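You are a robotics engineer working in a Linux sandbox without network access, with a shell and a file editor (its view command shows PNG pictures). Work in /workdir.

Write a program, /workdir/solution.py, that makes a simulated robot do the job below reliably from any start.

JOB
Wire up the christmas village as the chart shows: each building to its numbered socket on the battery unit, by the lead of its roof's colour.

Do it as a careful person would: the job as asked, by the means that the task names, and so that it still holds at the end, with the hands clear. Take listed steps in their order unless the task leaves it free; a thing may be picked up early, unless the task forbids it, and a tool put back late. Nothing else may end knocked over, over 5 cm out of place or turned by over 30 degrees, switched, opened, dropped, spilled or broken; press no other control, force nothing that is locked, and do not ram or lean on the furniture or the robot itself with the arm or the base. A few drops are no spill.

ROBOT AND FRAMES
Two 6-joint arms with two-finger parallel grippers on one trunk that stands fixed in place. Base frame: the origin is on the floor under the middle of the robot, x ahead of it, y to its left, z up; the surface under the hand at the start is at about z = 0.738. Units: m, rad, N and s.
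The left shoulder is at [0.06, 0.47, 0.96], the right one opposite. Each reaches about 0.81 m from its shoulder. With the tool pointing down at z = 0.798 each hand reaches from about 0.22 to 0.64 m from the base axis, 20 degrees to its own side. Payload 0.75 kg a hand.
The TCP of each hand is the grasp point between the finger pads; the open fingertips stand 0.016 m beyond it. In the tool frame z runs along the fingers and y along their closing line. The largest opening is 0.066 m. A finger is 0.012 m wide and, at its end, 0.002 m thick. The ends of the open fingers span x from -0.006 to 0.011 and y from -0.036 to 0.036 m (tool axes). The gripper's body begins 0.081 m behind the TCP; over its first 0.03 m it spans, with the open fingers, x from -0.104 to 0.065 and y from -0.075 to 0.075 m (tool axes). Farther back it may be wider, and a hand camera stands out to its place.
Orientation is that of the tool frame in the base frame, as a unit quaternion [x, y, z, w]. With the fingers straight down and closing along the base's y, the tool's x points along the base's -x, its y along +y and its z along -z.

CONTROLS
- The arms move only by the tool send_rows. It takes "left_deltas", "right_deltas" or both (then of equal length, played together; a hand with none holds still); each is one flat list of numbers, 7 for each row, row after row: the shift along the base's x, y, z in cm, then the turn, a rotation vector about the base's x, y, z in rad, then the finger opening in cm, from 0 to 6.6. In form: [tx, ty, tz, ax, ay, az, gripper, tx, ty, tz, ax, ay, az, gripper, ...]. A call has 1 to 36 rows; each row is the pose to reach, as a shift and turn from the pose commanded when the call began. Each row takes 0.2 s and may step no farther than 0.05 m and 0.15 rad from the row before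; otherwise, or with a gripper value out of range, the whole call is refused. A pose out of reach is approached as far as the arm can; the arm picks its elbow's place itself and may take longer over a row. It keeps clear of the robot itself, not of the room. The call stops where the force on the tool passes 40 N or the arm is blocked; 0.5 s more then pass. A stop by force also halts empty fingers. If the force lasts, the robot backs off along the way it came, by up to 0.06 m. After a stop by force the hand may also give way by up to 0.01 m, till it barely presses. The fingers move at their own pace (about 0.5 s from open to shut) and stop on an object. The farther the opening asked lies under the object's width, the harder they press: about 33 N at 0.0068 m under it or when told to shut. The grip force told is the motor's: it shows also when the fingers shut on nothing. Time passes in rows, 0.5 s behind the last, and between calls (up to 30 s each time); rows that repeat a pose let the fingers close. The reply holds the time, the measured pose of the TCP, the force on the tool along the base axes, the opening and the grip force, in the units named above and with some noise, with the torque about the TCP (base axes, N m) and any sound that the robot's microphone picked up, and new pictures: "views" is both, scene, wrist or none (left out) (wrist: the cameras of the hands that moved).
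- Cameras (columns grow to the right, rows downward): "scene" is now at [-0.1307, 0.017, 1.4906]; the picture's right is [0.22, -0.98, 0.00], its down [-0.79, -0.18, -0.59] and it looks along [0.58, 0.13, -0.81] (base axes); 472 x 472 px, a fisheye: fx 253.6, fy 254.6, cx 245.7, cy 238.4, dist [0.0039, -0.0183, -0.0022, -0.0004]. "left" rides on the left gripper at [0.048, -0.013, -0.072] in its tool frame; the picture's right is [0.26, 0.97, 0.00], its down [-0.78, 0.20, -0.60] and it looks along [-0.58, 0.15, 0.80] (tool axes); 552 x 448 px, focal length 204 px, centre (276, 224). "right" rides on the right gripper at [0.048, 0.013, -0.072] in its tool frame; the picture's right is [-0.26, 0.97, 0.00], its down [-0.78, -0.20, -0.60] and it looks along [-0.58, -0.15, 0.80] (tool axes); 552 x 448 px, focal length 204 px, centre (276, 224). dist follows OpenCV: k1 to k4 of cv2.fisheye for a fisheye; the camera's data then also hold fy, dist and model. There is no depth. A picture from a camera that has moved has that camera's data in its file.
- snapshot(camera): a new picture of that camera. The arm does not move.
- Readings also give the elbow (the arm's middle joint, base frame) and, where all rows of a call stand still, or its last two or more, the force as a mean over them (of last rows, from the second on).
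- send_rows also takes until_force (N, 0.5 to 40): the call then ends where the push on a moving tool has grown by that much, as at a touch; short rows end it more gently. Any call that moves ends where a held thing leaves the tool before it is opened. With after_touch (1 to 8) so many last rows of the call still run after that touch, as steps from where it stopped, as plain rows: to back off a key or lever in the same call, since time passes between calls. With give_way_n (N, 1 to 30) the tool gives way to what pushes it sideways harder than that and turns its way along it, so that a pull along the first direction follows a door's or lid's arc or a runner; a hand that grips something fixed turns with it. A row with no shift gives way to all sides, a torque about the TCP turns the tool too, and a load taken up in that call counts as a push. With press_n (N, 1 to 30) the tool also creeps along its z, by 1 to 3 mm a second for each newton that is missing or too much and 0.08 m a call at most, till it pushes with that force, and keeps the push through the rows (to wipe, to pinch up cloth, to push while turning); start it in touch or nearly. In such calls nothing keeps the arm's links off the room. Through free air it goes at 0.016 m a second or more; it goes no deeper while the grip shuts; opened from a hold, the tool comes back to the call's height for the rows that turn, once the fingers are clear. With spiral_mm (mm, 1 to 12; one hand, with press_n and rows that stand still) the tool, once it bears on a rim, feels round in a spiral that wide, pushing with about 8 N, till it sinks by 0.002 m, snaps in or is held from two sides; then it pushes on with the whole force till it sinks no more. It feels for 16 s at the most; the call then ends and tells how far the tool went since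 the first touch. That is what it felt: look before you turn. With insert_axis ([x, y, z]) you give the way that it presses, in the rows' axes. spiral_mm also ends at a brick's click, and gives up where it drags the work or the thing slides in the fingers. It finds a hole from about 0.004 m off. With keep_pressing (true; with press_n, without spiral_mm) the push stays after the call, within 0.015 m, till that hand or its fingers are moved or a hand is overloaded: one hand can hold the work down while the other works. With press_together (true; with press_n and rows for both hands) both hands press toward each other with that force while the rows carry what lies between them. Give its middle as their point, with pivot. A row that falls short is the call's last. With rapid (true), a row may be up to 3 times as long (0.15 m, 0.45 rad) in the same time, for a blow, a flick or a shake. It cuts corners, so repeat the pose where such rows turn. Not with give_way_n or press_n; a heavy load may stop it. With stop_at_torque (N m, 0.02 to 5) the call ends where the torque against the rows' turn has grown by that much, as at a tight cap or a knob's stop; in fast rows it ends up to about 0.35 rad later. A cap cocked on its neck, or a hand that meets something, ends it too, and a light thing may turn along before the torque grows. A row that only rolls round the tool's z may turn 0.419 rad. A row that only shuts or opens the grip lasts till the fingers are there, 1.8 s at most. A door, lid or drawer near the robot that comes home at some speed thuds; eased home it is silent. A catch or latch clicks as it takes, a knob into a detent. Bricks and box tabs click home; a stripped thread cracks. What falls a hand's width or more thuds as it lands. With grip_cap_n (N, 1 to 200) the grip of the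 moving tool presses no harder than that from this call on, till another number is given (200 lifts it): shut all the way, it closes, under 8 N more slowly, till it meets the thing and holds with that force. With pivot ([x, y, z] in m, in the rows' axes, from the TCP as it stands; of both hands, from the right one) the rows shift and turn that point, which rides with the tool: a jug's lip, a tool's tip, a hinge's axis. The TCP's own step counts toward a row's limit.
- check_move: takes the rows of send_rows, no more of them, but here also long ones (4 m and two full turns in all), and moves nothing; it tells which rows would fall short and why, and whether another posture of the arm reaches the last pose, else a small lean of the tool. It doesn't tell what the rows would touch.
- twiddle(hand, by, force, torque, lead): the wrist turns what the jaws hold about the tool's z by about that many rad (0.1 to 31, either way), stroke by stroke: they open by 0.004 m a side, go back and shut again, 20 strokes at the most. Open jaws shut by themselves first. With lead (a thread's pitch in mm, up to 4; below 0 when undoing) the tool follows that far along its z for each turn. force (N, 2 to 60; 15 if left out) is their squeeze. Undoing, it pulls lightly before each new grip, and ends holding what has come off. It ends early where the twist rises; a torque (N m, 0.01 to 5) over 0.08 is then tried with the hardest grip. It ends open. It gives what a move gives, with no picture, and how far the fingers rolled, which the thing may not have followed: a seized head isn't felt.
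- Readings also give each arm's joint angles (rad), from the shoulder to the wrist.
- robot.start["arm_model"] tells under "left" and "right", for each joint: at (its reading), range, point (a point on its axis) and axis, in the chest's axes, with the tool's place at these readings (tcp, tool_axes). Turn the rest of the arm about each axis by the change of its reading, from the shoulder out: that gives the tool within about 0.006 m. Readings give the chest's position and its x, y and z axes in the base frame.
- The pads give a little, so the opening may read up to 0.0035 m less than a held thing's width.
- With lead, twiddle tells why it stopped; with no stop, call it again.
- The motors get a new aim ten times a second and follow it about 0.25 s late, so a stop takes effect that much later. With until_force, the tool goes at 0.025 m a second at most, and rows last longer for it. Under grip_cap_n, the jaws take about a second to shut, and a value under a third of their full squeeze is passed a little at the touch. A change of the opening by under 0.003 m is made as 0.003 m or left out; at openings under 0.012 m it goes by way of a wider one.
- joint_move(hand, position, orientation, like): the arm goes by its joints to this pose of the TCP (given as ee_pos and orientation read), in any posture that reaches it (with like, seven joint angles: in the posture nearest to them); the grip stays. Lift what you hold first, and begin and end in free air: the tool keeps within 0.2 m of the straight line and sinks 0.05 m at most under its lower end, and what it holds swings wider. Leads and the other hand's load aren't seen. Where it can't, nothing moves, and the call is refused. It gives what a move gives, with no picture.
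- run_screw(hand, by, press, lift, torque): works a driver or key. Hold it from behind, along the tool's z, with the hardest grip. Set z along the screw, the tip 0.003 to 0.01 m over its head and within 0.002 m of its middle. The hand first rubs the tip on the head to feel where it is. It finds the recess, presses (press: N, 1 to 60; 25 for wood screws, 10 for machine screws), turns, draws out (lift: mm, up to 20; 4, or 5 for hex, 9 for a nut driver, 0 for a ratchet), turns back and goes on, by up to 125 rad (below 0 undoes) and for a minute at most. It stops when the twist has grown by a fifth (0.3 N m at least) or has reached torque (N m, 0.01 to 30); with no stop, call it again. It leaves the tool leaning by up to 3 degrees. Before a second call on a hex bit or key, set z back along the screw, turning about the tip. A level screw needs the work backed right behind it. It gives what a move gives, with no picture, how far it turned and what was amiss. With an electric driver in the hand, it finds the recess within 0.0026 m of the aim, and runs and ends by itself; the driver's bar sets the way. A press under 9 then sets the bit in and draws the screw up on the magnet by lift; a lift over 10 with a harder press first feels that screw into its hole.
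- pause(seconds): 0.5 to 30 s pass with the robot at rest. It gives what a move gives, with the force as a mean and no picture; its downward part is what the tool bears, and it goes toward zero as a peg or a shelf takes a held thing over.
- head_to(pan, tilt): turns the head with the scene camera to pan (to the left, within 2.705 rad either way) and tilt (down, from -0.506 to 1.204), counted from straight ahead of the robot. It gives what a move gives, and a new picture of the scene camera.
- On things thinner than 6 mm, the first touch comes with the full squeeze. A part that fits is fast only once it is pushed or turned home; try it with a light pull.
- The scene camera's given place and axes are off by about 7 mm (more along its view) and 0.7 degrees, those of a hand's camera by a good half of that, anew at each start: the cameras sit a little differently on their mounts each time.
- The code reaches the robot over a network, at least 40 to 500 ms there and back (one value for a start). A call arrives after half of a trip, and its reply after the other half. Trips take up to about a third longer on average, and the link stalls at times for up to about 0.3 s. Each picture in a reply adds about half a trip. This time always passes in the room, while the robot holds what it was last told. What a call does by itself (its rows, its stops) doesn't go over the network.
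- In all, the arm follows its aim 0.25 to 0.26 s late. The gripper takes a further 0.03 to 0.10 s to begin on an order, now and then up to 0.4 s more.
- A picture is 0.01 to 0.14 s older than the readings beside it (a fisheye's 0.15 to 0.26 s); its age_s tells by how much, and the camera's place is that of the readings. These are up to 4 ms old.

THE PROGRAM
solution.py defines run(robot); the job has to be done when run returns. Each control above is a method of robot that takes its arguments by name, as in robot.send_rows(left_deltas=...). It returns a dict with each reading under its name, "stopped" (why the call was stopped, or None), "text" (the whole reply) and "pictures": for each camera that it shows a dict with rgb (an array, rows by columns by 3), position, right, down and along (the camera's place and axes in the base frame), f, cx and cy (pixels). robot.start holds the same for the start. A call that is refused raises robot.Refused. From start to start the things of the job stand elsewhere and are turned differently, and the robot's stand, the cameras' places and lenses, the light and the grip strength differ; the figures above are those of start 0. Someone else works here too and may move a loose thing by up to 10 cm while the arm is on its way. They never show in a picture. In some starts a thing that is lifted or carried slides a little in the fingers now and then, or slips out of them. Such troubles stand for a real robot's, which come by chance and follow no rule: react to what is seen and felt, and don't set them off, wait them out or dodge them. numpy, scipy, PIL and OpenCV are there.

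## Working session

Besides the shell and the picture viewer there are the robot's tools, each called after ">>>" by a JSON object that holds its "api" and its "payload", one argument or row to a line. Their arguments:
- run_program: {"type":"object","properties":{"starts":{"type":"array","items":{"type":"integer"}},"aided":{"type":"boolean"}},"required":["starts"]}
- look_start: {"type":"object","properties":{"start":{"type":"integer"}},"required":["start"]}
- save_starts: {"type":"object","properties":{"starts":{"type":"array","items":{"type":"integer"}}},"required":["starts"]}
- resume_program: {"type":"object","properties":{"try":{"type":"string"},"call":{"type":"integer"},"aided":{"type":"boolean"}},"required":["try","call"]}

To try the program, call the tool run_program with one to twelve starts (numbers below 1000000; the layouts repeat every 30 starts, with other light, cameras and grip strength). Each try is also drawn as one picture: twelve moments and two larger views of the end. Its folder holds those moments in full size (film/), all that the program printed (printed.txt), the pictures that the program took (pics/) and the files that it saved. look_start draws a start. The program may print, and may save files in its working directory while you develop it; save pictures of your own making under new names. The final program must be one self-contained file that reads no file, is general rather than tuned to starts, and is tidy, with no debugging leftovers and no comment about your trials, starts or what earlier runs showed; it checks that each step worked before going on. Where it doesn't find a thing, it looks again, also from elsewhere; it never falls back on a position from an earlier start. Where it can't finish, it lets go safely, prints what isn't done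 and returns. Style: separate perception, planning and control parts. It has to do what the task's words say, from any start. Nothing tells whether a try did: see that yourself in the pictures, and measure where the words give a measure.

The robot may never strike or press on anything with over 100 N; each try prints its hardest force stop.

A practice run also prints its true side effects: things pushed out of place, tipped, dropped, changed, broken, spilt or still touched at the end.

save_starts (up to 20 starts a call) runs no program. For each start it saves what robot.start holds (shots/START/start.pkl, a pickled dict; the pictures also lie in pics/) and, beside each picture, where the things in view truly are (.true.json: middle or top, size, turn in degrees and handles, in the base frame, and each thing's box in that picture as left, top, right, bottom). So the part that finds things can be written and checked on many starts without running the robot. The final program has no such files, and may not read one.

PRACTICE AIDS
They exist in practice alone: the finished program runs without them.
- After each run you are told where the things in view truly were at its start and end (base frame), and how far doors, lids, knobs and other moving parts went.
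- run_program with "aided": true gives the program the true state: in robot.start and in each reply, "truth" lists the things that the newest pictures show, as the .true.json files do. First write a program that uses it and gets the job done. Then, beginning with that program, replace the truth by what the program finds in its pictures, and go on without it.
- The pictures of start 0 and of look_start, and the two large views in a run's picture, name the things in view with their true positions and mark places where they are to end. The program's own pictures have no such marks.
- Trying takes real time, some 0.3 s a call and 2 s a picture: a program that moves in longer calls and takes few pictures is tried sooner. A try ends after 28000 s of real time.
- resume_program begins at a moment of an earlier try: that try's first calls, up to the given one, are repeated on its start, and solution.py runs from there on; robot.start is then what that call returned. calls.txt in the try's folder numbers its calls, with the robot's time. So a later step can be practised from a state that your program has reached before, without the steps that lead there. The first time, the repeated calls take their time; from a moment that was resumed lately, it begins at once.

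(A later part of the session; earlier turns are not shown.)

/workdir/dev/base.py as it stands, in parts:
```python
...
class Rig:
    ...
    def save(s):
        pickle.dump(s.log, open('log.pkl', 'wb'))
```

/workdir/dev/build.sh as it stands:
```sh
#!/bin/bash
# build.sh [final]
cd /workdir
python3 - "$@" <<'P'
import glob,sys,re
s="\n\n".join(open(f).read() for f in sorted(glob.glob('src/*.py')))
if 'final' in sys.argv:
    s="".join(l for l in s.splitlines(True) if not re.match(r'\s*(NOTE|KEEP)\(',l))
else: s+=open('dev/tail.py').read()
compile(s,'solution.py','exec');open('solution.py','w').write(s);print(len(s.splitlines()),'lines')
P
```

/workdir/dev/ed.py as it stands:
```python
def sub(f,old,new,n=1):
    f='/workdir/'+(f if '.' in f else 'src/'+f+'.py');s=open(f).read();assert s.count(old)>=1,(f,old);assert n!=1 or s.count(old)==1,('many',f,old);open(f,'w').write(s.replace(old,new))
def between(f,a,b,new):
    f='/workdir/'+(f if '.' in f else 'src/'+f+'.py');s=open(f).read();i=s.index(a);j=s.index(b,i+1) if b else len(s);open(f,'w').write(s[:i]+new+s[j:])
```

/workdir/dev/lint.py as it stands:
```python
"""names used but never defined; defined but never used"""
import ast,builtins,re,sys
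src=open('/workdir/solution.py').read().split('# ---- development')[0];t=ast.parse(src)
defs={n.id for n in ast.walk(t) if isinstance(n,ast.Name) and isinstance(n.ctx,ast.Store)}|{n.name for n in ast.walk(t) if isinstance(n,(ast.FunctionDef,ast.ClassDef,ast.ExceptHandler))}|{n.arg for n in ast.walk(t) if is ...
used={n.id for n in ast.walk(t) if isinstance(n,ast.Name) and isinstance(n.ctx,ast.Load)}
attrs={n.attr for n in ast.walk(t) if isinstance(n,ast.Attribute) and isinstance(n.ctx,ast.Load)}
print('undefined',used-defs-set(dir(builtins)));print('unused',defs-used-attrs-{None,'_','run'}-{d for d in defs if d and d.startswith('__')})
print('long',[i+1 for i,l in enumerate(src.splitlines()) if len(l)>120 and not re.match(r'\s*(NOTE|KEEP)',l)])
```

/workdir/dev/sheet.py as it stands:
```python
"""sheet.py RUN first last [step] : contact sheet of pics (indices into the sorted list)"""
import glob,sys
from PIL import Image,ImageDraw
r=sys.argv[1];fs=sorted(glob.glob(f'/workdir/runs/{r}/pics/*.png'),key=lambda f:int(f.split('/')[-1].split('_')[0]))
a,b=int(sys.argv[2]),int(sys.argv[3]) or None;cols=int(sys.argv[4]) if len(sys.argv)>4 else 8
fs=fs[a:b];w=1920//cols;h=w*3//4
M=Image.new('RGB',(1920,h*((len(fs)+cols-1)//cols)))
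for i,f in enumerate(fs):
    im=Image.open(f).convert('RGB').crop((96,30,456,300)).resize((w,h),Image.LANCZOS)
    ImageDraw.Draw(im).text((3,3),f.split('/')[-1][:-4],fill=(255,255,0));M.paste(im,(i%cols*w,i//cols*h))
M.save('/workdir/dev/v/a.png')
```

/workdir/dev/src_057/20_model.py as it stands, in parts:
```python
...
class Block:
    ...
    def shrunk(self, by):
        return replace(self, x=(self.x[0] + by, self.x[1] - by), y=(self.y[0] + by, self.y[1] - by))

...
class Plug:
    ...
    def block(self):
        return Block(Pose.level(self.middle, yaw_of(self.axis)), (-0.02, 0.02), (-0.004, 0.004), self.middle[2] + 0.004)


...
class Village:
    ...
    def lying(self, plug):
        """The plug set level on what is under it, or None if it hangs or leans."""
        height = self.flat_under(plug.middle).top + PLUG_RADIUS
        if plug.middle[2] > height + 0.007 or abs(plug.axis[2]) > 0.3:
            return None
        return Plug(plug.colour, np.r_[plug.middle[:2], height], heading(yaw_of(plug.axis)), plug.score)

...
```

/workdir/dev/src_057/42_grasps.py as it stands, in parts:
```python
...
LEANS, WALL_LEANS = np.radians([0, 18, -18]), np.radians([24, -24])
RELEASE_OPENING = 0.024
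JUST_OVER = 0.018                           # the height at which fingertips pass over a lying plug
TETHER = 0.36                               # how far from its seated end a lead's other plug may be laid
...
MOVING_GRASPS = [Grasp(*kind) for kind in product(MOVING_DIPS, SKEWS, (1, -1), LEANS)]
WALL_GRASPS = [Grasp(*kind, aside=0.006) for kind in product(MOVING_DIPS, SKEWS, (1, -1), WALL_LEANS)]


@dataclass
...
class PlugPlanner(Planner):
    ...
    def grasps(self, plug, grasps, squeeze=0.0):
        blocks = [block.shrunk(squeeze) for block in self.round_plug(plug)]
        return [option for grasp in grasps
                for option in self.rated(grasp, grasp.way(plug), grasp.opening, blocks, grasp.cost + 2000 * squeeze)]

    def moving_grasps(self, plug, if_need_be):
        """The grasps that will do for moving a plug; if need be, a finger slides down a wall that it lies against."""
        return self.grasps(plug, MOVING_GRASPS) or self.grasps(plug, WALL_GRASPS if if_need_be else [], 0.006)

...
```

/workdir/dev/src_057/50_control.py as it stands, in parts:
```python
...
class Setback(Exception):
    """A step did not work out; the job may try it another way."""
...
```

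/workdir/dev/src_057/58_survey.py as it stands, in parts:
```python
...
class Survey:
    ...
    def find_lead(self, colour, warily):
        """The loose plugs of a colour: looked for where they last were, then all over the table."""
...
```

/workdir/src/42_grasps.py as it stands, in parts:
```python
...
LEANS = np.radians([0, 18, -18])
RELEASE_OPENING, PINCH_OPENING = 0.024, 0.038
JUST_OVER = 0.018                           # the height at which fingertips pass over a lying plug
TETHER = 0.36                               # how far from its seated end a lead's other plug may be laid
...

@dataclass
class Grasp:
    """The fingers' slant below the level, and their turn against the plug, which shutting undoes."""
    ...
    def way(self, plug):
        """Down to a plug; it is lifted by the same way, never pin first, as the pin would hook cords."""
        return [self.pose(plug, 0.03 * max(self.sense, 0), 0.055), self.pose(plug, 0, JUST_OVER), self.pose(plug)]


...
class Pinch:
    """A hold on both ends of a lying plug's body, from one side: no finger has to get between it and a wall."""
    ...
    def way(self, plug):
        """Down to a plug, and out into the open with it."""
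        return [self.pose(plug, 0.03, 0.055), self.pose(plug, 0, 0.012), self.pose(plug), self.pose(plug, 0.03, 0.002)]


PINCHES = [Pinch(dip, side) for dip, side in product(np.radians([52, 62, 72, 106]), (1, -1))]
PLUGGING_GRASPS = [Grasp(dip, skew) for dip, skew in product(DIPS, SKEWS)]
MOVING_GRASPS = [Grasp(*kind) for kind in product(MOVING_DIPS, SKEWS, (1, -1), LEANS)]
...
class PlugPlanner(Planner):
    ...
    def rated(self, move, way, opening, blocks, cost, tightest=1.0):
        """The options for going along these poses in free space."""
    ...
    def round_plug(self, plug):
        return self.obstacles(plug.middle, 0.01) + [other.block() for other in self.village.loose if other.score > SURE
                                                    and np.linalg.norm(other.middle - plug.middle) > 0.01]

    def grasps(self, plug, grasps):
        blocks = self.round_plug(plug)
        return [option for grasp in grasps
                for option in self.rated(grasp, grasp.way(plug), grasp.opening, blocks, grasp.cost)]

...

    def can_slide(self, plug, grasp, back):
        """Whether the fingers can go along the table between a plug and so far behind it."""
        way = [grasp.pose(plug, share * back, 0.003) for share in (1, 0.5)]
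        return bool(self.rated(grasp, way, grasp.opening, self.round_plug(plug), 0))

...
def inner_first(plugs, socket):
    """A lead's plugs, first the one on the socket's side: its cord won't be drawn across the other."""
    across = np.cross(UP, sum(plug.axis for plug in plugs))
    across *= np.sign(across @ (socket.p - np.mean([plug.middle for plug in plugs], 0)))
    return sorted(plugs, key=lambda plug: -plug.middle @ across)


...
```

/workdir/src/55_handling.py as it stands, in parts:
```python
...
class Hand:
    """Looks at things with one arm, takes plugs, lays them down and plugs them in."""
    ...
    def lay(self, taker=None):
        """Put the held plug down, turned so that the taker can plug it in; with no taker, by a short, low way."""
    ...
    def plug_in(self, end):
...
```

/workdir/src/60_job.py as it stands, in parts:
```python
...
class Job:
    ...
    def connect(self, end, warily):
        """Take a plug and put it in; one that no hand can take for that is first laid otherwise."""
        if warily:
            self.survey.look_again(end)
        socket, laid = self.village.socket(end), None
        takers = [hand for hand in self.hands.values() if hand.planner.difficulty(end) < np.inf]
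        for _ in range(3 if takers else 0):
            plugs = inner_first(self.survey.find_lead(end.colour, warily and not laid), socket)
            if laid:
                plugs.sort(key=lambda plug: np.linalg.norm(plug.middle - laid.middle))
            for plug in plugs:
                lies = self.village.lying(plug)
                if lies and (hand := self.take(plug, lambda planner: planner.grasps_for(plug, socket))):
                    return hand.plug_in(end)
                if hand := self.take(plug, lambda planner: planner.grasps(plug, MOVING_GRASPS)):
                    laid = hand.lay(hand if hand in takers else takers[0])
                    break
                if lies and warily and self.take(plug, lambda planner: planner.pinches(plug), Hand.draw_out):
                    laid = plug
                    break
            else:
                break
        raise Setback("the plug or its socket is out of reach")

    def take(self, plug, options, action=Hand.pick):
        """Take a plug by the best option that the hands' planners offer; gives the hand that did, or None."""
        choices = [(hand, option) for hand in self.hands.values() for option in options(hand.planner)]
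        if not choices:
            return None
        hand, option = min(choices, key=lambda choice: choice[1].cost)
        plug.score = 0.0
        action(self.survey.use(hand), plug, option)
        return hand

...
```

```bash
cd /workdir/dev; cp ../src/42_grasps.py /tmp/42_new.py; cp src_057/42_grasps.py ../src/42_grasps.py; cat > e.py <<'EOF'
from ed import *
new=open('/tmp/42_new.py').read()
pinch=new[new.index('@dataclass\nclass Pinch'):new.index('PINCHES = ')]
sub('42_grasps','''RELEASE_OPENING = 0.024
''','''RELEASE_OPENING, PINCH_OPENING = 0.024, 0.038
''')
sub('42_grasps','PLUGGING_GRASPS = [Grasp',pinch+'PLUGGING_GRASPS = [Grasp')
sub('42_grasps','''(1, -1), WALL_LEANS)]
''','''(1, -1), WALL_LEANS)]
PINCHES = [Pinch(dip, side) for dip, side in product(np.radians([52, 62, 72, 104]), (1, -1))]
''')
between('42_grasps','    def moving_grasps','    def can_slide','''    def wall_grasps(self, plug):
        """The grasps in which a finger slides down a wall that a plug lies against."""
        return self.grasps(plug, WALL_GRASPS, 0.006)

    def pinches(self, plug):
        """The ways to draw a plug off a wall, which the fingertips may brush."""
        blocks = [block.shrunk(0.003) for block in self.round_plug(plug)]
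        return [option for pinch in PINCHES for option in self.rated(pinch, pinch.way(plug), PINCH_OPENING, blocks, 0)]

''')
sub('42_grasps','blocks, grasp.cost + 2000 * squeeze)]','blocks, grasp.cost)]')
between('60_job','        for _ in range(3 if takers else 0):','        raise Setback("the plug or its socket is out of reach")','''        for _ in range(3 if takers else 0):
            plugs = inner_first(self.survey.find_lead(end.colour, warily and not laid), socket)
            if laid:
                plugs.sort(key=lambda plug: np.linalg.norm(plug.middle - laid.middle))
            for plug in plugs:
                hand = self.village.lying(plug) and self.take(plug, partial(PlugPlanner.grasps_for, socket=socket))
                if hand:
                    return hand.plug_in(end)
                if laid := self.lay_otherwise(plug, takers, warily):
                    break
            else:
                break
''')
sub('60_job','''    def take(self, plug, options, action=Hand.pick):''','''    def lay_otherwise(self, plug, takers, if_need_be):
        """Move a plug, if need be also from against a wall; gives it about as it lies then, or None."""
        hand = self.take(plug, partial(PlugPlanner.grasps, grasps=MOVING_GRASPS))
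        if not hand and if_need_be:
            if self.village.lying(plug) and self.take(plug, PlugPlanner.pinches, Hand.draw_out):
                return plug
            hand = self.take(plug, PlugPlanner.wall_grasps)
        return hand and hand.lay(hand if hand in takers else takers[0])

    def take(self, plug, options, action=Hand.pick):''')
sub('60_job','for option in options(hand.planner)]','for option in options(hand.planner, plug)]')
EOF
python e.py; diff -r src_057 ../src; ./build.sh final && python lint.py; ./build.sh
```

```text
diff -r src_057/42_grasps.py ../src/42_grasps.py
11c11
< RELEASE_OPENING = 0.024
---
> RELEASE_OPENING, PINCH_OPENING = 0.024, 0.038
55a56,73
> @dataclass
> class Pinch:
>     """A hold on both ends of a lying plug's body, from one side: no finger has to get between it and a wall."""
>     dip: float                              # over a right angle, the hand leans toward its camera
>     side: int
> 
>     def pose(self, plug, out=0.0, up=0.0):
>         """With the fingertips so far to the hand's side of the plug, and so far over its pin and sleeve."""
>         along = heading(yaw_of(plug.axis) + self.side * np.pi / 2)
>         axes = frame_from(along * np.cos(self.dip) - UP * np.sin(self.dip), along)
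>         outward = -heading(yaw_of(axes[:, 2]))
>         return Pose(plug.middle - axes @ (FINGERTIP + [0.005, 0, 0.003]) + (out + 0.0015) * outward + up * UP, axes)
> 
>     def way(self, plug):
>         """Down to a plug, and out into the open with it."""
>         return [self.pose(plug, 0.03, 0.055), self.pose(plug, 0, 0.012), self.pose(plug), self.pose(plug, 0.03, 0.002)]
> 
> 
58a77
> PINCHES = [Pinch(dip, side) for dip, side in product(np.radians([52, 62, 72, 104]), (1, -1))]
117c136
<                 for option in self.rated(grasp, grasp.way(plug), grasp.opening, blocks, grasp.cost + 2000 * squeeze)]
---
>                 for option in self.rated(grasp, grasp.way(plug), grasp.opening, blocks, grasp.cost)]
119,121c138,145
<     def moving_grasps(self, plug, if_need_be):
<         """The grasps that will do for moving a plug; if need be, a finger slides down a wall that it lies against."""
<         return self.grasps(plug, MOVING_GRASPS) or self.grasps(plug, WALL_GRASPS if if_need_be else [], 0.006)
---
>     def wall_grasps(self, plug):
>         """The grasps in which a finger slides down a wall that a plug lies against."""
>         return self.grasps(plug, WALL_GRASPS, 0.006)
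> 
>     def pinches(self, plug):
>         """The ways to draw a plug off a wall, which the fingertips may brush."""
>         blocks = [block.shrunk(0.003) for block in self.round_plug(plug)]
>         return [option for pinch in PINCHES for option in self.rated(pinch, pinch.way(plug), PINCH_OPENING, blocks, 0)]
diff -r src_057/55_handling.py ../src/55_handling.py
153c153,175
<     def let_go(self):
---
>     def draw_out(self, plug, option):
>         """Draw a plug away from a wall that it lies against."""
>         arm, pinch = self.arm, option.move
>         NOTE("DRAW", arm.hand, plug, np.degrees(pinch.dip), pinch.side, option.cost)
>         arm.grip(PINCH_OPENING)
>         self.begin(option)
>         plug = refind_plug(arm.look(), plug) or plug
>         _, over, on, out = pinch.way(plug)
>         arm.glide(over)
>         KEEP("pinch", arm.look(), plug=plug)
>         arm.touch_down(on, 0.006)
>         arm.grip(0)
>         NOTE("  pinched", arm.reading("grip_width"), np.round((arm.pose.p - on.p) * 1e3, 1))
>         KEEP("pinch", arm.look(), plug=plug)
>         arm.glide(arm.pose.shifted(out.p - on.p), 0.004)
>         KEEP("pinch", arm.look(), plug=plug)
>         drawn = arm.reading("grip_width") > BODY_HALF
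>         self.let_go(PINCH_OPENING)
>         if not drawn:
>             raise Setback(f"the {plug.colour} plug could not be drawn into the open")
>         self.village.loose.insert(0, replace(plug, middle=plug.middle + (out.p - on.p) * [1, 1, 0], score=1.0))
> 
>     def let_go(self, opening=RELEASE_OPENING):
156c178
<         arm.grip(RELEASE_OPENING)
---
>         arm.grip(opening)
diff -r src_057/60_job.py ../src/60_job.py
60,61c60,61
<                 lies = self.village.lying(plug)
<                 if lies and (hand := self.take(plug, lambda planner: planner.grasps_for(plug, socket))):
---
>                 hand = self.village.lying(plug) and self.take(plug, partial(PlugPlanner.grasps_for, socket=socket))
>                 if hand:
63,64c63
<                 if hand := self.take(plug, lambda planner: planner.moving_grasps(plug, warily)):
<                     laid = hand.lay(hand if hand in takers else takers[0])
---
>                 if laid := self.lay_otherwise(plug, takers, warily):
70,72c69,80
<     def take(self, plug, grasps):
<         """Pick up a plug by the best grasp that the hands' planners offer; gives the hand that has it, or None."""
<         choices = [(hand, option) for hand in self.hands.values() for option in grasps(hand.planner)]
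---
>     def lay_otherwise(self, plug, takers, if_need_be):
>         """Move a plug, if need be also from against a wall; gives it about as it lies then, or None."""
>         hand = self.take(plug, partial(PlugPlanner.grasps, grasps=MOVING_GRASPS))
>         if not hand and if_need_be:
>             if self.village.lying(plug) and self.take(plug, PlugPlanner.pinches, Hand.draw_out):
>                 return plug
>             hand = self.take(plug, PlugPlanner.wall_grasps)
>         return hand and hand.lay(hand if hand in takers else takers[0])
> 
>     def take(self, plug, options, action=Hand.pick):
>         """Take a plug by the best option that the hands' planners offer; gives the hand that did, or None."""
>         choices = [(hand, option) for hand in self.hands.values() for option in options(hand.planner, plug)]
77c85
<         self.survey.use(hand).pick(plug, option)
---
>         action(self.survey.use(hand), plug, option)
2265 lines
undefined set()
unused set()
long []
2401 lines
```

>>> {"api": "run_program", "payload": {
  "starts": [284,314,229,221]
}}

```text
start 284: the program ran to its end; ended at 1527 s after 837 calls; force stops 0; side effects: none; picture: runs/061_start284/film.png
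truly, at the start (base frame, m): red lead middle [0.217, 0.283, 0.716]; red plug middle [0.296, 0.158, 0.751], turned -138.0 degrees; red plug middle [0.324, 0.183, 0.751], turned -136.0 degrees; blue lead middle [0.41, 0.427, 0.747]; blue plug middle [0.401, 0.282, 0.751], turned -176.0 degrees; blue plug middle [0.439, 0.288, 0.751], turned -170.0 degrees; yellow lead middle [0.46, 0.423, 0.748]; yellow plug middle [0.475, 0.28, 0.751], turned -175.0 degrees; yellow plug middle [0.51, 0.288, 0.751], turned -165.0 degrees; green lead middle [0.294, -0.154, 0.747]; green plug middle [0.294, -0.01, 0.751], turned -7.0 degrees; green plug middle [0.331, -0.015, 0.751], turned -7.0 degrees; orange lead middle [0.483, -0.27, 0.748]; orange plug middle [0.422, -0.143, 0.751], turned 15.0 degrees; orange plug middle [0.456, -0.126, 0.751], turned 15.0 degrees; purple lead middle [0.512, -0.256, 0.748]
truly, at the end (base frame, m): red lead middle [0.496, 0.31, 0.788]; red plug middle [0.458, 0.103, 0.795], turned 109.0 degrees; red plug middle [0.592, 0.437, 0.776], turned 21.0 degrees; blue lead middle [0.503, 0.3, 0.79]; blue plug middle [0.432, 0.179, 0.795], turned 85.0 degrees; blue plug middle [0.582, 0.3, 0.777], turned 116.0 degrees; yellow lead middle [0.528, 0.182, 0.785]; yellow plug middle [0.483, 0.028, 0.795], turned 54.0 degrees; yellow plug middle [0.596, 0.182, 0.777], turned 86.0 degrees; green lead middle [0.509, 0.025, 0.823]; green plug middle [0.444, 0.141, 0.794], turned 175.0 degrees; green plug middle [0.604, 0.053, 0.777], turned 70.0 degrees; orange lead middle [0.555, -0.147, 0.802]; orange plug middle [0.496, -0.011, 0.794], turned 133.0 degrees; orange plug middle [0.596, -0.111, 0.776], turned 86.0 degrees; purple lead middle [0.546, -0.095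, 0.79]
12 of 12 plugs are home in their sockets.

start 314: the program ran to its end; ended at 1305 s after 780 calls; force stops 0; side effects: none; picture: runs/061_start314/film.png
truly, at the start (base frame, m): red lead middle [0.217, 0.283, 0.717]; red plug middle [0.296, 0.158, 0.753], turned -138.0 degrees; red plug middle [0.324, 0.183, 0.753], turned -136.0 degrees; blue lead middle [0.41, 0.427, 0.749]; blue plug middle [0.401, 0.282, 0.753], turned -176.0 degrees; blue plug middle [0.439, 0.288, 0.753], turned -170.0 degrees; yellow lead middle [0.46, 0.423, 0.749]; yellow plug middle [0.475, 0.28, 0.753], turned -175.0 degrees; yellow plug middle [0.51, 0.288, 0.753], turned -165.0 degrees; green lead middle [0.294, -0.154, 0.749]; green plug middle [0.294, -0.01, 0.753], turned -7.0 degrees; green plug middle [0.331, -0.015, 0.753], turned -7.0 degrees; orange lead middle [0.483, -0.27, 0.749]; orange plug middle [0.422, -0.143, 0.753], turned 15.0 degrees; orange plug middle [0.456, -0.126, 0.753], turned 15.0 degrees; purple lead middle [0.512, -0.256, 0.75]
truly, at the end (base frame, m): red lead middle [0.511, 0.301, 0.792]; red plug middle [0.457, 0.104, 0.796], turned 109.0 degrees; red plug middle [0.592, 0.437, 0.778], turned 29.0 degrees; blue lead middle [0.536, 0.293, 0.797]; blue plug middle [0.583, 0.3, 0.778], turned 95.0 degrees; blue plug middle [0.431, 0.18, 0.796], turned -113.0 degrees; yellow lead middle [0.521, 0.164, 0.815]; yellow plug middle [0.483, 0.029, 0.797], turned 46.0 degrees; yellow plug middle [0.596, 0.182, 0.778], turned 95.0 degrees; green lead middle [0.512, 0.022, 0.825]; green plug middle [0.444, 0.143, 0.796], turned 166.0 degrees; green plug middle [0.604, 0.052, 0.778], turned 64.0 degrees; orange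 lead middle [0.545, -0.137, 0.794]; orange plug middle [0.495, -0.009, 0.797], turned 127.0 degrees; orange plug middle [0.596, -0.111, 0.778], turned 77.0 degrees; purple lead middle [0.528, -0.13, 0.782]
12 of 12 plugs are home in their sockets.

start 229: the program ran to its end; ended at 1439 s after 693 calls; force stops 0; side effects: none; picture: runs/061_start229/film.png
truly, at the start (base frame, m): red lead middle [0.276, 0.248, 0.743]; red plug middle [0.267, 0.089, 0.747], turned -177.0 degrees; red plug middle [0.305, 0.091, 0.746], turned -176.0 degrees; blue lead middle [0.337, 0.319, 0.743]; blue plug middle [0.34, 0.175, 0.746], turned -171.0 degrees; blue plug middle [0.378, 0.181, 0.746], turned -171.0 degrees; yellow lead middle [0.45, 0.281, 0.743]; yellow plug middle [0.43, 0.139, 0.746], turned 179.0 degrees; yellow plug middle [0.466, 0.138, 0.746], turned 179.0 degrees; green lead middle [0.32, -0.275, 0.744]; green plug middle [0.249, -0.149, 0.746], turned 23.0 degrees; green plug middle [0.285, -0.135, 0.746], turned 23.0 degrees; orange lead middle [0.382, -0.362, 0.745]; orange plug middle [0.314, -0.222, 0.746], turned 22.0 degrees; orange plug middle [0.353, -0.236, 0.747], turned 19.0 degrees; purple lead middle [0.396, -0.399, 0.744]
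truly, at the end (base frame, m): red lead middle [0.442, 0.201, 0.788]; red plug middle [0.394, -0.009, 0.79], turned 90.0 degrees; red plug middle [0.558, 0.33, 0.773], turned 105.0 degrees; blue lead middle [0.455, 0.189, 0.788]; blue plug middle [0.391, 0.071, 0.79], turned 71.0 degrees; blue plug middle [0.521, 0.179, 0.773], turned 97.0 degrees; yellow lead middle [0.474, 0.03, 0.793]; yellow plug middle [0.397, -0.089, 0.79], turned 31.0 degrees; yellow plug middle [0.53, 0.028, 0.773], turned 76.0 degrees; green lead middle [0.433, -0.119, 0.806]; green plug middle [0.393, 0.031, 0.79], turned 131.0 degrees; orange lead middle [0.465, -0.273, 0.795]; orange plug middle [0.399, -0.129, 0.79], turned 91.0 degrees; purple lead middle [0.428, -0.219, 0.782]; purple plug middle [0.396, -0.049, 0.79], turned 108.0 degrees; model mill middle [0.531, -0.386, 0.805], turned -109.0 degrees
12 of 12 plugs are home in their sockets.

start 221: the program ran to its end; ended at 1069 s after 673 calls; force stops 0; side effects: none; picture: runs/061_start221/film.png
truly, at the start (base frame, m): red lead middle [0.318, 0.346, 0.735]; red plug middle [0.286, 0.191, 0.739], turned 175.0 degrees; red plug middle [0.323, 0.187, 0.739], turned 175.0 degrees; blue lead middle [0.435, 0.381, 0.735]; blue plug middle [0.389, 0.245, 0.739], turned 169.0 degrees; blue plug middle [0.427, 0.238, 0.739], turned 169.0 degrees; yellow lead middle [0.513, 0.385, 0.735]; yellow plug middle [0.504, 0.245, 0.739], turned 173.0 degrees; yellow plug middle [0.54, 0.241, 0.739], turned 173.0 degrees; green lead middle [0.305, -0.165, 0.735]; green plug middle [0.248, -0.033, 0.739], turned 16.0 degrees; green plug middle [0.284, -0.023, 0.739], turned 16.0 degrees; orange lead middle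 [0.231, -0.241, 0.735]; orange plug middle [0.247, -0.098, 0.739], turned -14.0 degrees; orange plug middle [0.284, -0.107, 0.739], turned -16.0 degrees; purple lead middle [0.419, -0.298, 0.735]
truly, at the end (base frame, m): red lead middle [0.474, 0.254, 0.783]; red plug middle [0.424, 0.071, 0.783], turned 81.0 degrees; red plug middle [0.583, 0.348, 0.765], turned 112.0 degrees; blue lead middle [0.512, 0.264, 0.779]; blue plug middle [0.435, 0.151, 0.783], turned 70.0 degrees; blue plug middle [0.585, 0.223, 0.766], turned 96.0 degrees; yellow lead middle [0.475, 0.112, 0.807]; yellow plug middle [0.544, 0.107, 0.765], turned 102.0 degrees; green lead middle [0.456, -0.033, 0.797]; green plug middle [0.429, 0.111, 0.783], turned 123.0 degrees; green plug middle [0.52, -0.043, 0.765], turned 150.0 degrees; orange lead middle [0.438, -0.177, 0.776]; orange plug middle [0.516, -0.181, 0.766], turned 68.0 degrees; purple lead middle [0.447, -0.172, 0.763]; purple plug middle [0.419, 0.032, 0.783], turned 108.0 degrees; purple plug middle [0.517, -0.314, 0.765], turned 71.0 degrees
12 of 12 plugs are home in their sockets.
```

```bash
cd /workdir; for s in 284 314 229 221; do echo == $s; grep -E "DRAW|pinched|SETBACK|CRASH|TROUBLE|MOVED|UNIT|SHED" runs/061_start$s/notes.txt | sed 's/Plug(.*score=0.0)//' | cut -c1-140; done
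```

```text
== 284
[542 None]   SHED False
[552 1042.1] SETBACK blue lead at the building a cord has come along with the blue plug
[560 None] UNIT [[0.0, -1.0], [0.0, -1.0]]
[596 None]   SHED False
[607 1133.0] SETBACK blue lead at the building a cord has come along with the blue plug
[615 None] UNIT [[0.0, -1.0], [0.0, -1.0]]
== 314
[583 None] SETBACK blue lead at the battery unit the plug or its socket is out of reach
[591 None] UNIT [[0.0, 0.0], [0.0, 0.0]]
[603 None] DRAW left  52.0 1 0.0
[616 1044.9]   pinched 0.025 [-0.4  1.7 -4.3]
== 229
== 221
```

```bash
cd /workdir; grep -E "INSERT (orange|purple)" runs/061_start229/notes.txt; ls runs/057_start229/film; python - <<'EOF'
import glob
from PIL import Image,ImageDraw
fs=sorted(glob.glob('/workdir/runs/057_start229/film/*.png'))[:12]
print([Image.open(f).size for f in fs][:2])
M=Image.new('RGB',(4*440,3*260))
for i,f in enumerate(fs):
    im=Image.open(f).convert('RGB');w,h=im.size;im=im.crop((int(w*.28),int(h*.3),int(w*.72),int(h*.62))).resize((440,260),Image.LANCZOS)
    ImageDraw.Draw(im).text((3,3),f.split('/')[-1],fill=(255,0,0));M.paste(im,(i%4*440,i//4*260))
M.save('/workdir/dev/v/a.png')
EOF
```

```text
[136 None] INSERT purple lead at the building [ 0.4958 -0.3726  0.7616] -38 0.07798205946539744
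[180 None] INSERT purple lead at the battery unit [ 0.3954 -0.0493  0.7796] 6 0.6552724169090699
[256 None] INSERT orange lead at the building [ 0.4956 -0.2428  0.7616] -19 0.6847364821422736
[297 None] INSERT orange lead at the battery unit [ 0.3988 -0.1292  0.7796] -10 0.2906680706217415
00_0s.png
01_45s.png
02_95s.png
03_157s.png
04_277s.png
05_431s.png
06_599s.png
07_782s.png
08_968s.png
09_1201s.png
10_1478s.png
11_1788s.png
[(640, 400), (640, 400)]
```

View /workdir/dev/v/a.png

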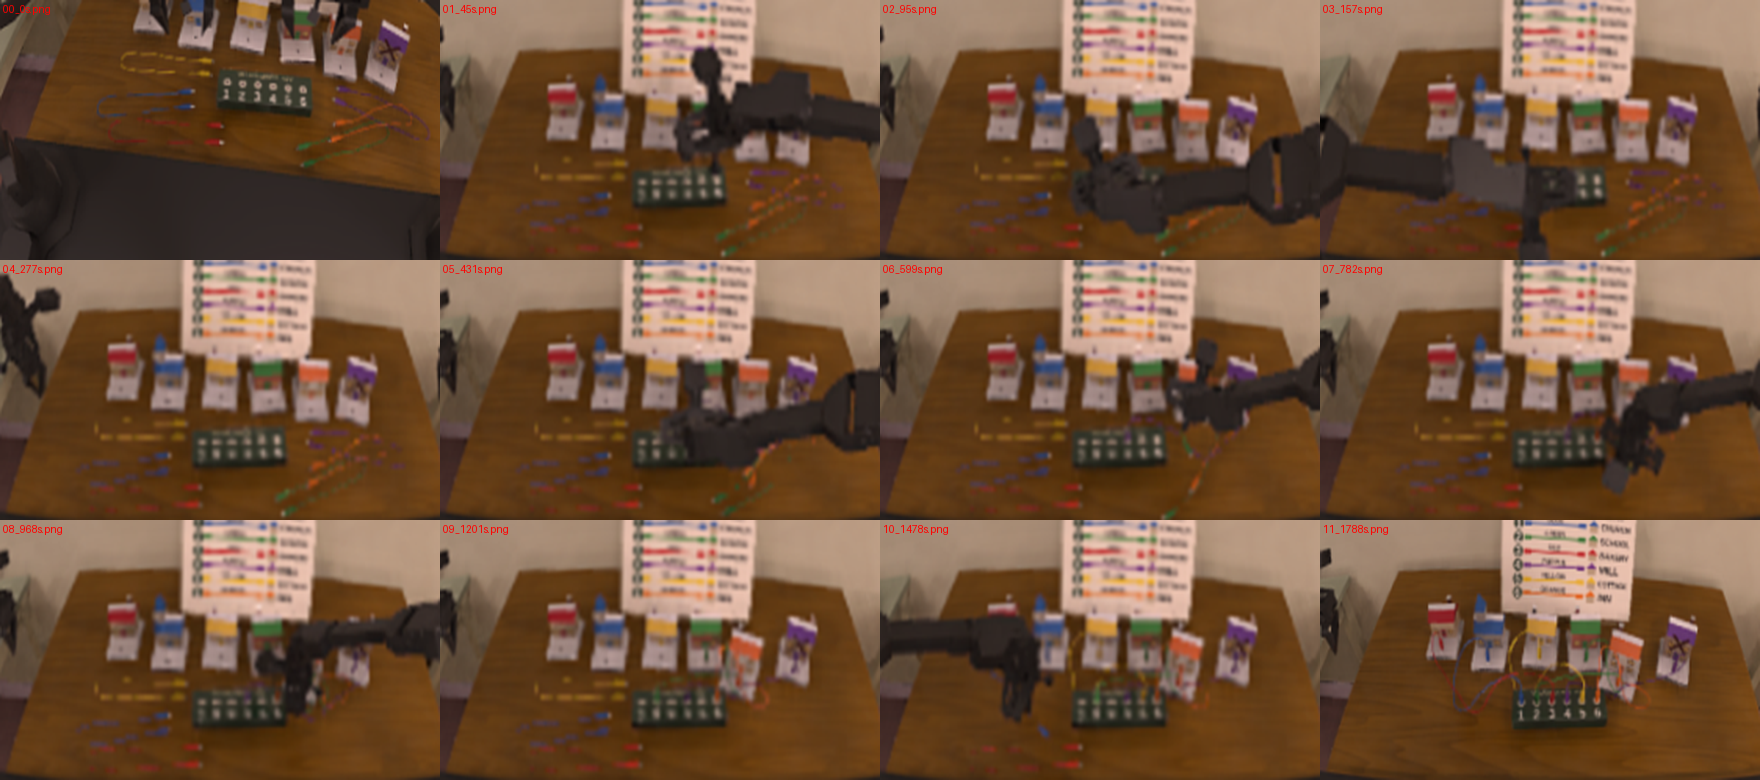

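```bash
cd /workdir; python - <<'EOF'
import glob
calls=[l.split() for l in open('runs/057_start229/calls.txt') if l[0].isdigit()]
t=[float(c[1]) for c in calls if c[3] in('snapshot','head_to')]
fs=sorted(glob.glob('runs/057_start229/pics/*.png'),key=lambda f:int(f.split('/')[-1].split('_')[0]))
print(len(t),len(fs));off=len(fs)-len(t)
a=next(i for i,x in enumerate(t) if x>770)+off;b=next(i for i,x in enumerate(t) if x>1130)+off;print(a,b)
import os;os.system(f'python dev/sheet.py 057_start229 {a} {min(b,a+72)} 9')
EOF
```

```text
157 160
77 104
```

View /workdir/dev/v/a.png

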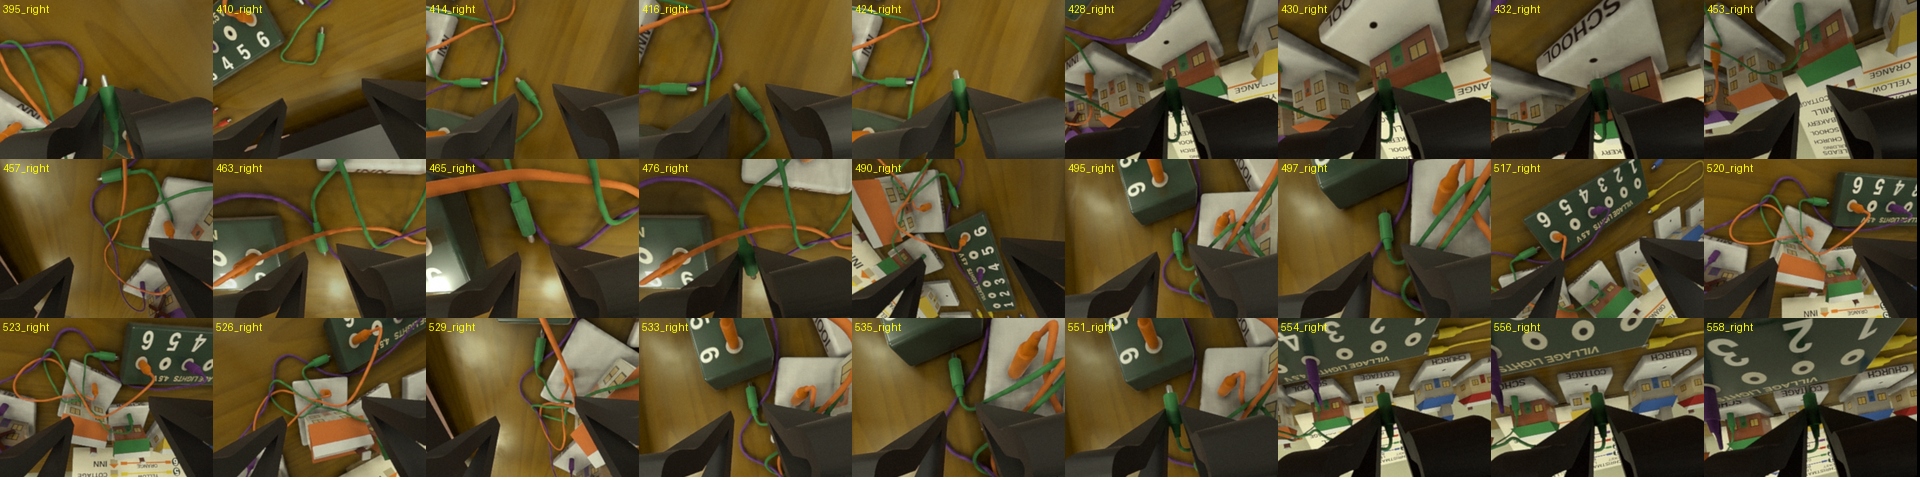

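```bash
cd /workdir; sed -n 1,62p src/33_buildings.py; cat src/35_sockets.py
```

```text
# ----------------------------------------------------------------------------
# Perception: the buildings and the chart
# ----------------------------------------------------------------------------

def find_holes(patch):
    """The places of small, round, dark holes in something white, the clearest first."""
    x, y = patch.stencil(0.009)
    radius, bearing = np.hypot(x, y), np.arctan2(y, x)
    pale, bright = patch.rgb.min(-1), patch.rgb.max(-1)
    rim = (radius > HOLE_RADIUS + 0.002) & (radius < 0.008)
    sectors = np.array([mean_over(pale, rim & (np.cos(bearing - a) > 0.9)) for a in np.arange(8) * np.pi / 4])
    score = (sectors.min(0) - mean_over(bright, radius < HOLE_RADIUS - 0.0013)) / (mean_over(bright, rim) + 25)
    return patch.place(peaks(score * (mean_over(patch.seen, rim) > 0.99), 0.15, int(0.012 / patch.cell)))


def dark_middle(view, place):
    """The middle of the hole that lies about this place."""
    for _ in range(2):
        patch = Patch(view, Pose(place), 0.006, 0.006, 0.0002)
        grey, radius = patch.rgb.mean(-1), np.linalg.norm(patch.points - place, axis=-1)
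        light, dark = np.median(grey[(radius > 0.0055) & (radius < 0.0075)]), np.percentile(grey, 5)
        weight = np.clip((light - grey) / max(light - dark, 1) - 0.3, 0, 0.3) * (radius < 0.0055) + 1e-9
        place = np.tensordot(weight / weight.sum(), patch.points, 2)
    return place


def base_yaw(view, hole):
    """The turn of a building, from the edges of the part of its base that lies before the house."""
    patch = Patch(view, Pose(hole), 0.08, 0.08, 0.001)
    pale = cv2.GaussianBlur(cv2.morphologyEx(patch.rgb.min(-1), cv2.MORPH_CLOSE,
                                             cv2.getStructuringElement(cv2.MORPH_ELLIPSE, (9, 9))), (0, 0), 1.5)
    slopes = np.dstack(np.gradient(pale)) * patch.seen[..., None]

    def outline(yaw):
        x, y, _ = np.moveaxis(Pose.level(hole, yaw).to_local(patch.points), -1, 0)
        along, across = slopes @ heading(yaw)[:2], slopes @ heading(yaw + np.pi / 2)[:2]
        edges = [(along, -x, abs(y) < 0.04, 0.026), (-across, y, abs(x + 0.003) < 0.024, 0.044),
                 (across, -y, abs(x + 0.003) < 0.024, 0.044)]
        return sum(np.convolve(np.histogram(out[part], 24, (least, least + 0.024), weights=rise[part])[0],
                               [1, 2, 1]).max() for rise, out, part, least in edges)

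    return max(np.radians(np.arange(-44, 45, 2)), key=outline)


@dataclass
class BuildingSeen:
    view: View
    frame: Pose
    white: np.ndarray
    colour: str


def find_buildings(view, middle, half_x, half_y):
    """The buildings about a place on the bases' level: a hole in a white base, a roof behind it."""
    found = []
    for hole in find_holes(Patch(view, Pose(middle), half_x, half_y, 0.001)):
        around = Patch(view, Pose(hole), 0.014, 0.014, 0.001)
        white = np.median(around.rgb, (0, 1))
        plain = np.abs(around.rgb - white).max(-1) < 0.15 * white.max()
        if (plain & around.seen).mean() < 0.72 or white.min() < 0.55 * white.max():
            continue
        hole = dark_middle(view, hole)
# ----------------------------------------------------------------------------
# Perception: a socket from close by
# ----------------------------------------------------------------------------

NOTABLE_SHIFT = 0.008


def sight_hole(view, place, within, least=0.7):
    """The middle of the empty socket within this distance of a place, or None; cords may hide part of it."""
    patch = Patch(view, Pose(place), within + 0.009, within + 0.009, 0.0003)
    ratio = patch.rgb / view.white
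    cords = (np.ptp(ratio, axis=-1) > 0.17) & (abs(chroma(ratio)) > 0.38)
    bare, grey = patch.seen & ~cv2.dilate(cords.astype(np.uint8), np.ones((5, 5))).astype(bool), ratio.mean(-1)
    radius = np.hypot(*patch.stencil(0.0075))
    disc, hole = radius < 0.0075, radius < HOLE_RADIUS
    shown, hole_shown = mean_over(bare, disc) + 1e-3, mean_over(bare, hole) + 1e-3
    mean, square = mean_over(grey * bare, disc) / shown, mean_over(grey**2 * bare, disc) / shown
    share = np.minimum(hole_shown * hole.sum() / (shown * disc.sum()), 0.5)
    darker = mean - mean_over(grey * bare, hole) / hole_shown
    score = darker * np.sqrt(share / (1 - share) / (abs(square - mean**2) + 0.002))
    score *= (hole_shown > 0.45) & (shown > 0.45) & (np.linalg.norm(patch.points - place, axis=-1) < within)
    return patch.points.reshape(-1, 3)[score.argmax()] if score.max() > least else None


def shows_empty(view, hole):
    return sight_hole(view, hole, 0.004, 0.85) is not None


def plug_stands_in(view, hole, colour):
    spine = hole + np.outer(np.linspace(0.008, 0.028, 11), UP)
    return coloured(sample(view.rgb, view.pixels(spine[None])) / view.white, colour).mean() > 0.6


def standing_plug(views, hole, colour):
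    """A plug that stands in a socket, as it leans, from several views."""
    def scoring(middles, axes, gap):
        return np.mean([outline_scores(view, view.camera, OUTLINE_STANDING, middles, axes, gap) for view in views], 0)

    axes = unit([[x, y, -1] for x, y in product((-0.15, 0, 0.15), repeat=2)])
    return max((fit_plug(scoring, Plug(colour, hole - 0.018 * axis, axis), 0.005 * np.eye(3), 0.12 * np.eye(3)[:2],
                         np.linspace(0.002, 0.0008, 6)) for axis in axes), key=lambda plug: plug.score)


def follow_socket(view, village, end):
    """Update the village if the view shows that a socket has been moved; tells how far it has."""
    was = village.socket(end)
    if end.at_unit:
        found = locate_unit(view, village.face, village.unit, 0.06, 0.3)
        if found and np.linalg.norm((found * village.unit.inverse() * was).p - was.p) > NOTABLE_SHIFT:
            village.unit = found
    else:
        found = sight_hole(view, was.p, 0.045, 0.85)
        if found is not None and np.linalg.norm(found - was.p) > NOTABLE_SHIFT:
            village.buildings[end.colour] = Pose(found, was.R)
    return np.linalg.norm(village.socket(end).p - was.p)


def crossing(rays, height):
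    """The place where lines of sight (eye, place seen) meet, given its height roughly."""
    rows, values = [0.08 * UP[None]], [[0.08 * height]]
    for eye, seen in rays:
        along = unit(seen - eye)
        rows.append((np.eye(3) - np.outer(along, along)) * 0.1 / np.linalg.norm(seen - eye))
        values.append(rows[-1] @ eye)
    return np.linalg.lstsq(np.vstack(rows), np.concatenate(values), rcond=None)[0]
```

```bash
cd /workdir/dev && ./build.sh final && python lint.py; cd /workdir; cp solution.py dev/final_062.py; md5sum solution.py; grep -n -E "NOTE|KEEP|_tilt|pickle|open\(|truth|start [0-9]" solution.py | head; grep -n -A20 "def draw_out" solution.py
```

```text
2265 lines
undefined set()
unused set()
long []
11ae6db49e9d6cdadf8747e120952234  solution.py
1772:    def draw_out(self, plug, option):
1773-        """Draw a plug away from a wall that it lies against."""
1774-        arm, pinch = self.arm, option.move
1775-        arm.grip(PINCH_OPENING)
1776-        self.begin(option)
1777-        plug = refind_plug(arm.look(), plug) or plug
1778-        _, over, on, out = pinch.way(plug)
1779-        arm.glide(over)
1780-        arm.touch_down(on, 0.006)
1781-        arm.grip(0)
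1782-        arm.glide(arm.pose.shifted(out.p - on.p), 0.004)
1783-        drawn = arm.reading("grip_width") > BODY_HALF
1784-        self.let_go(PINCH_OPENING)
1785-        if not drawn:
1786-            raise Setback(f"the {plug.colour} plug could not be drawn into the open")
1787-        self.village.loose.insert(0, replace(plug, middle=plug.middle + (out.p - on.p) * [1, 1, 0], score=1.0))
1788-
1789-    def let_go(self, opening=RELEASE_OPENING):
1790-        arm = self.arm
1791-        arm.bear(0)
1792-        arm.grip(opening)
```

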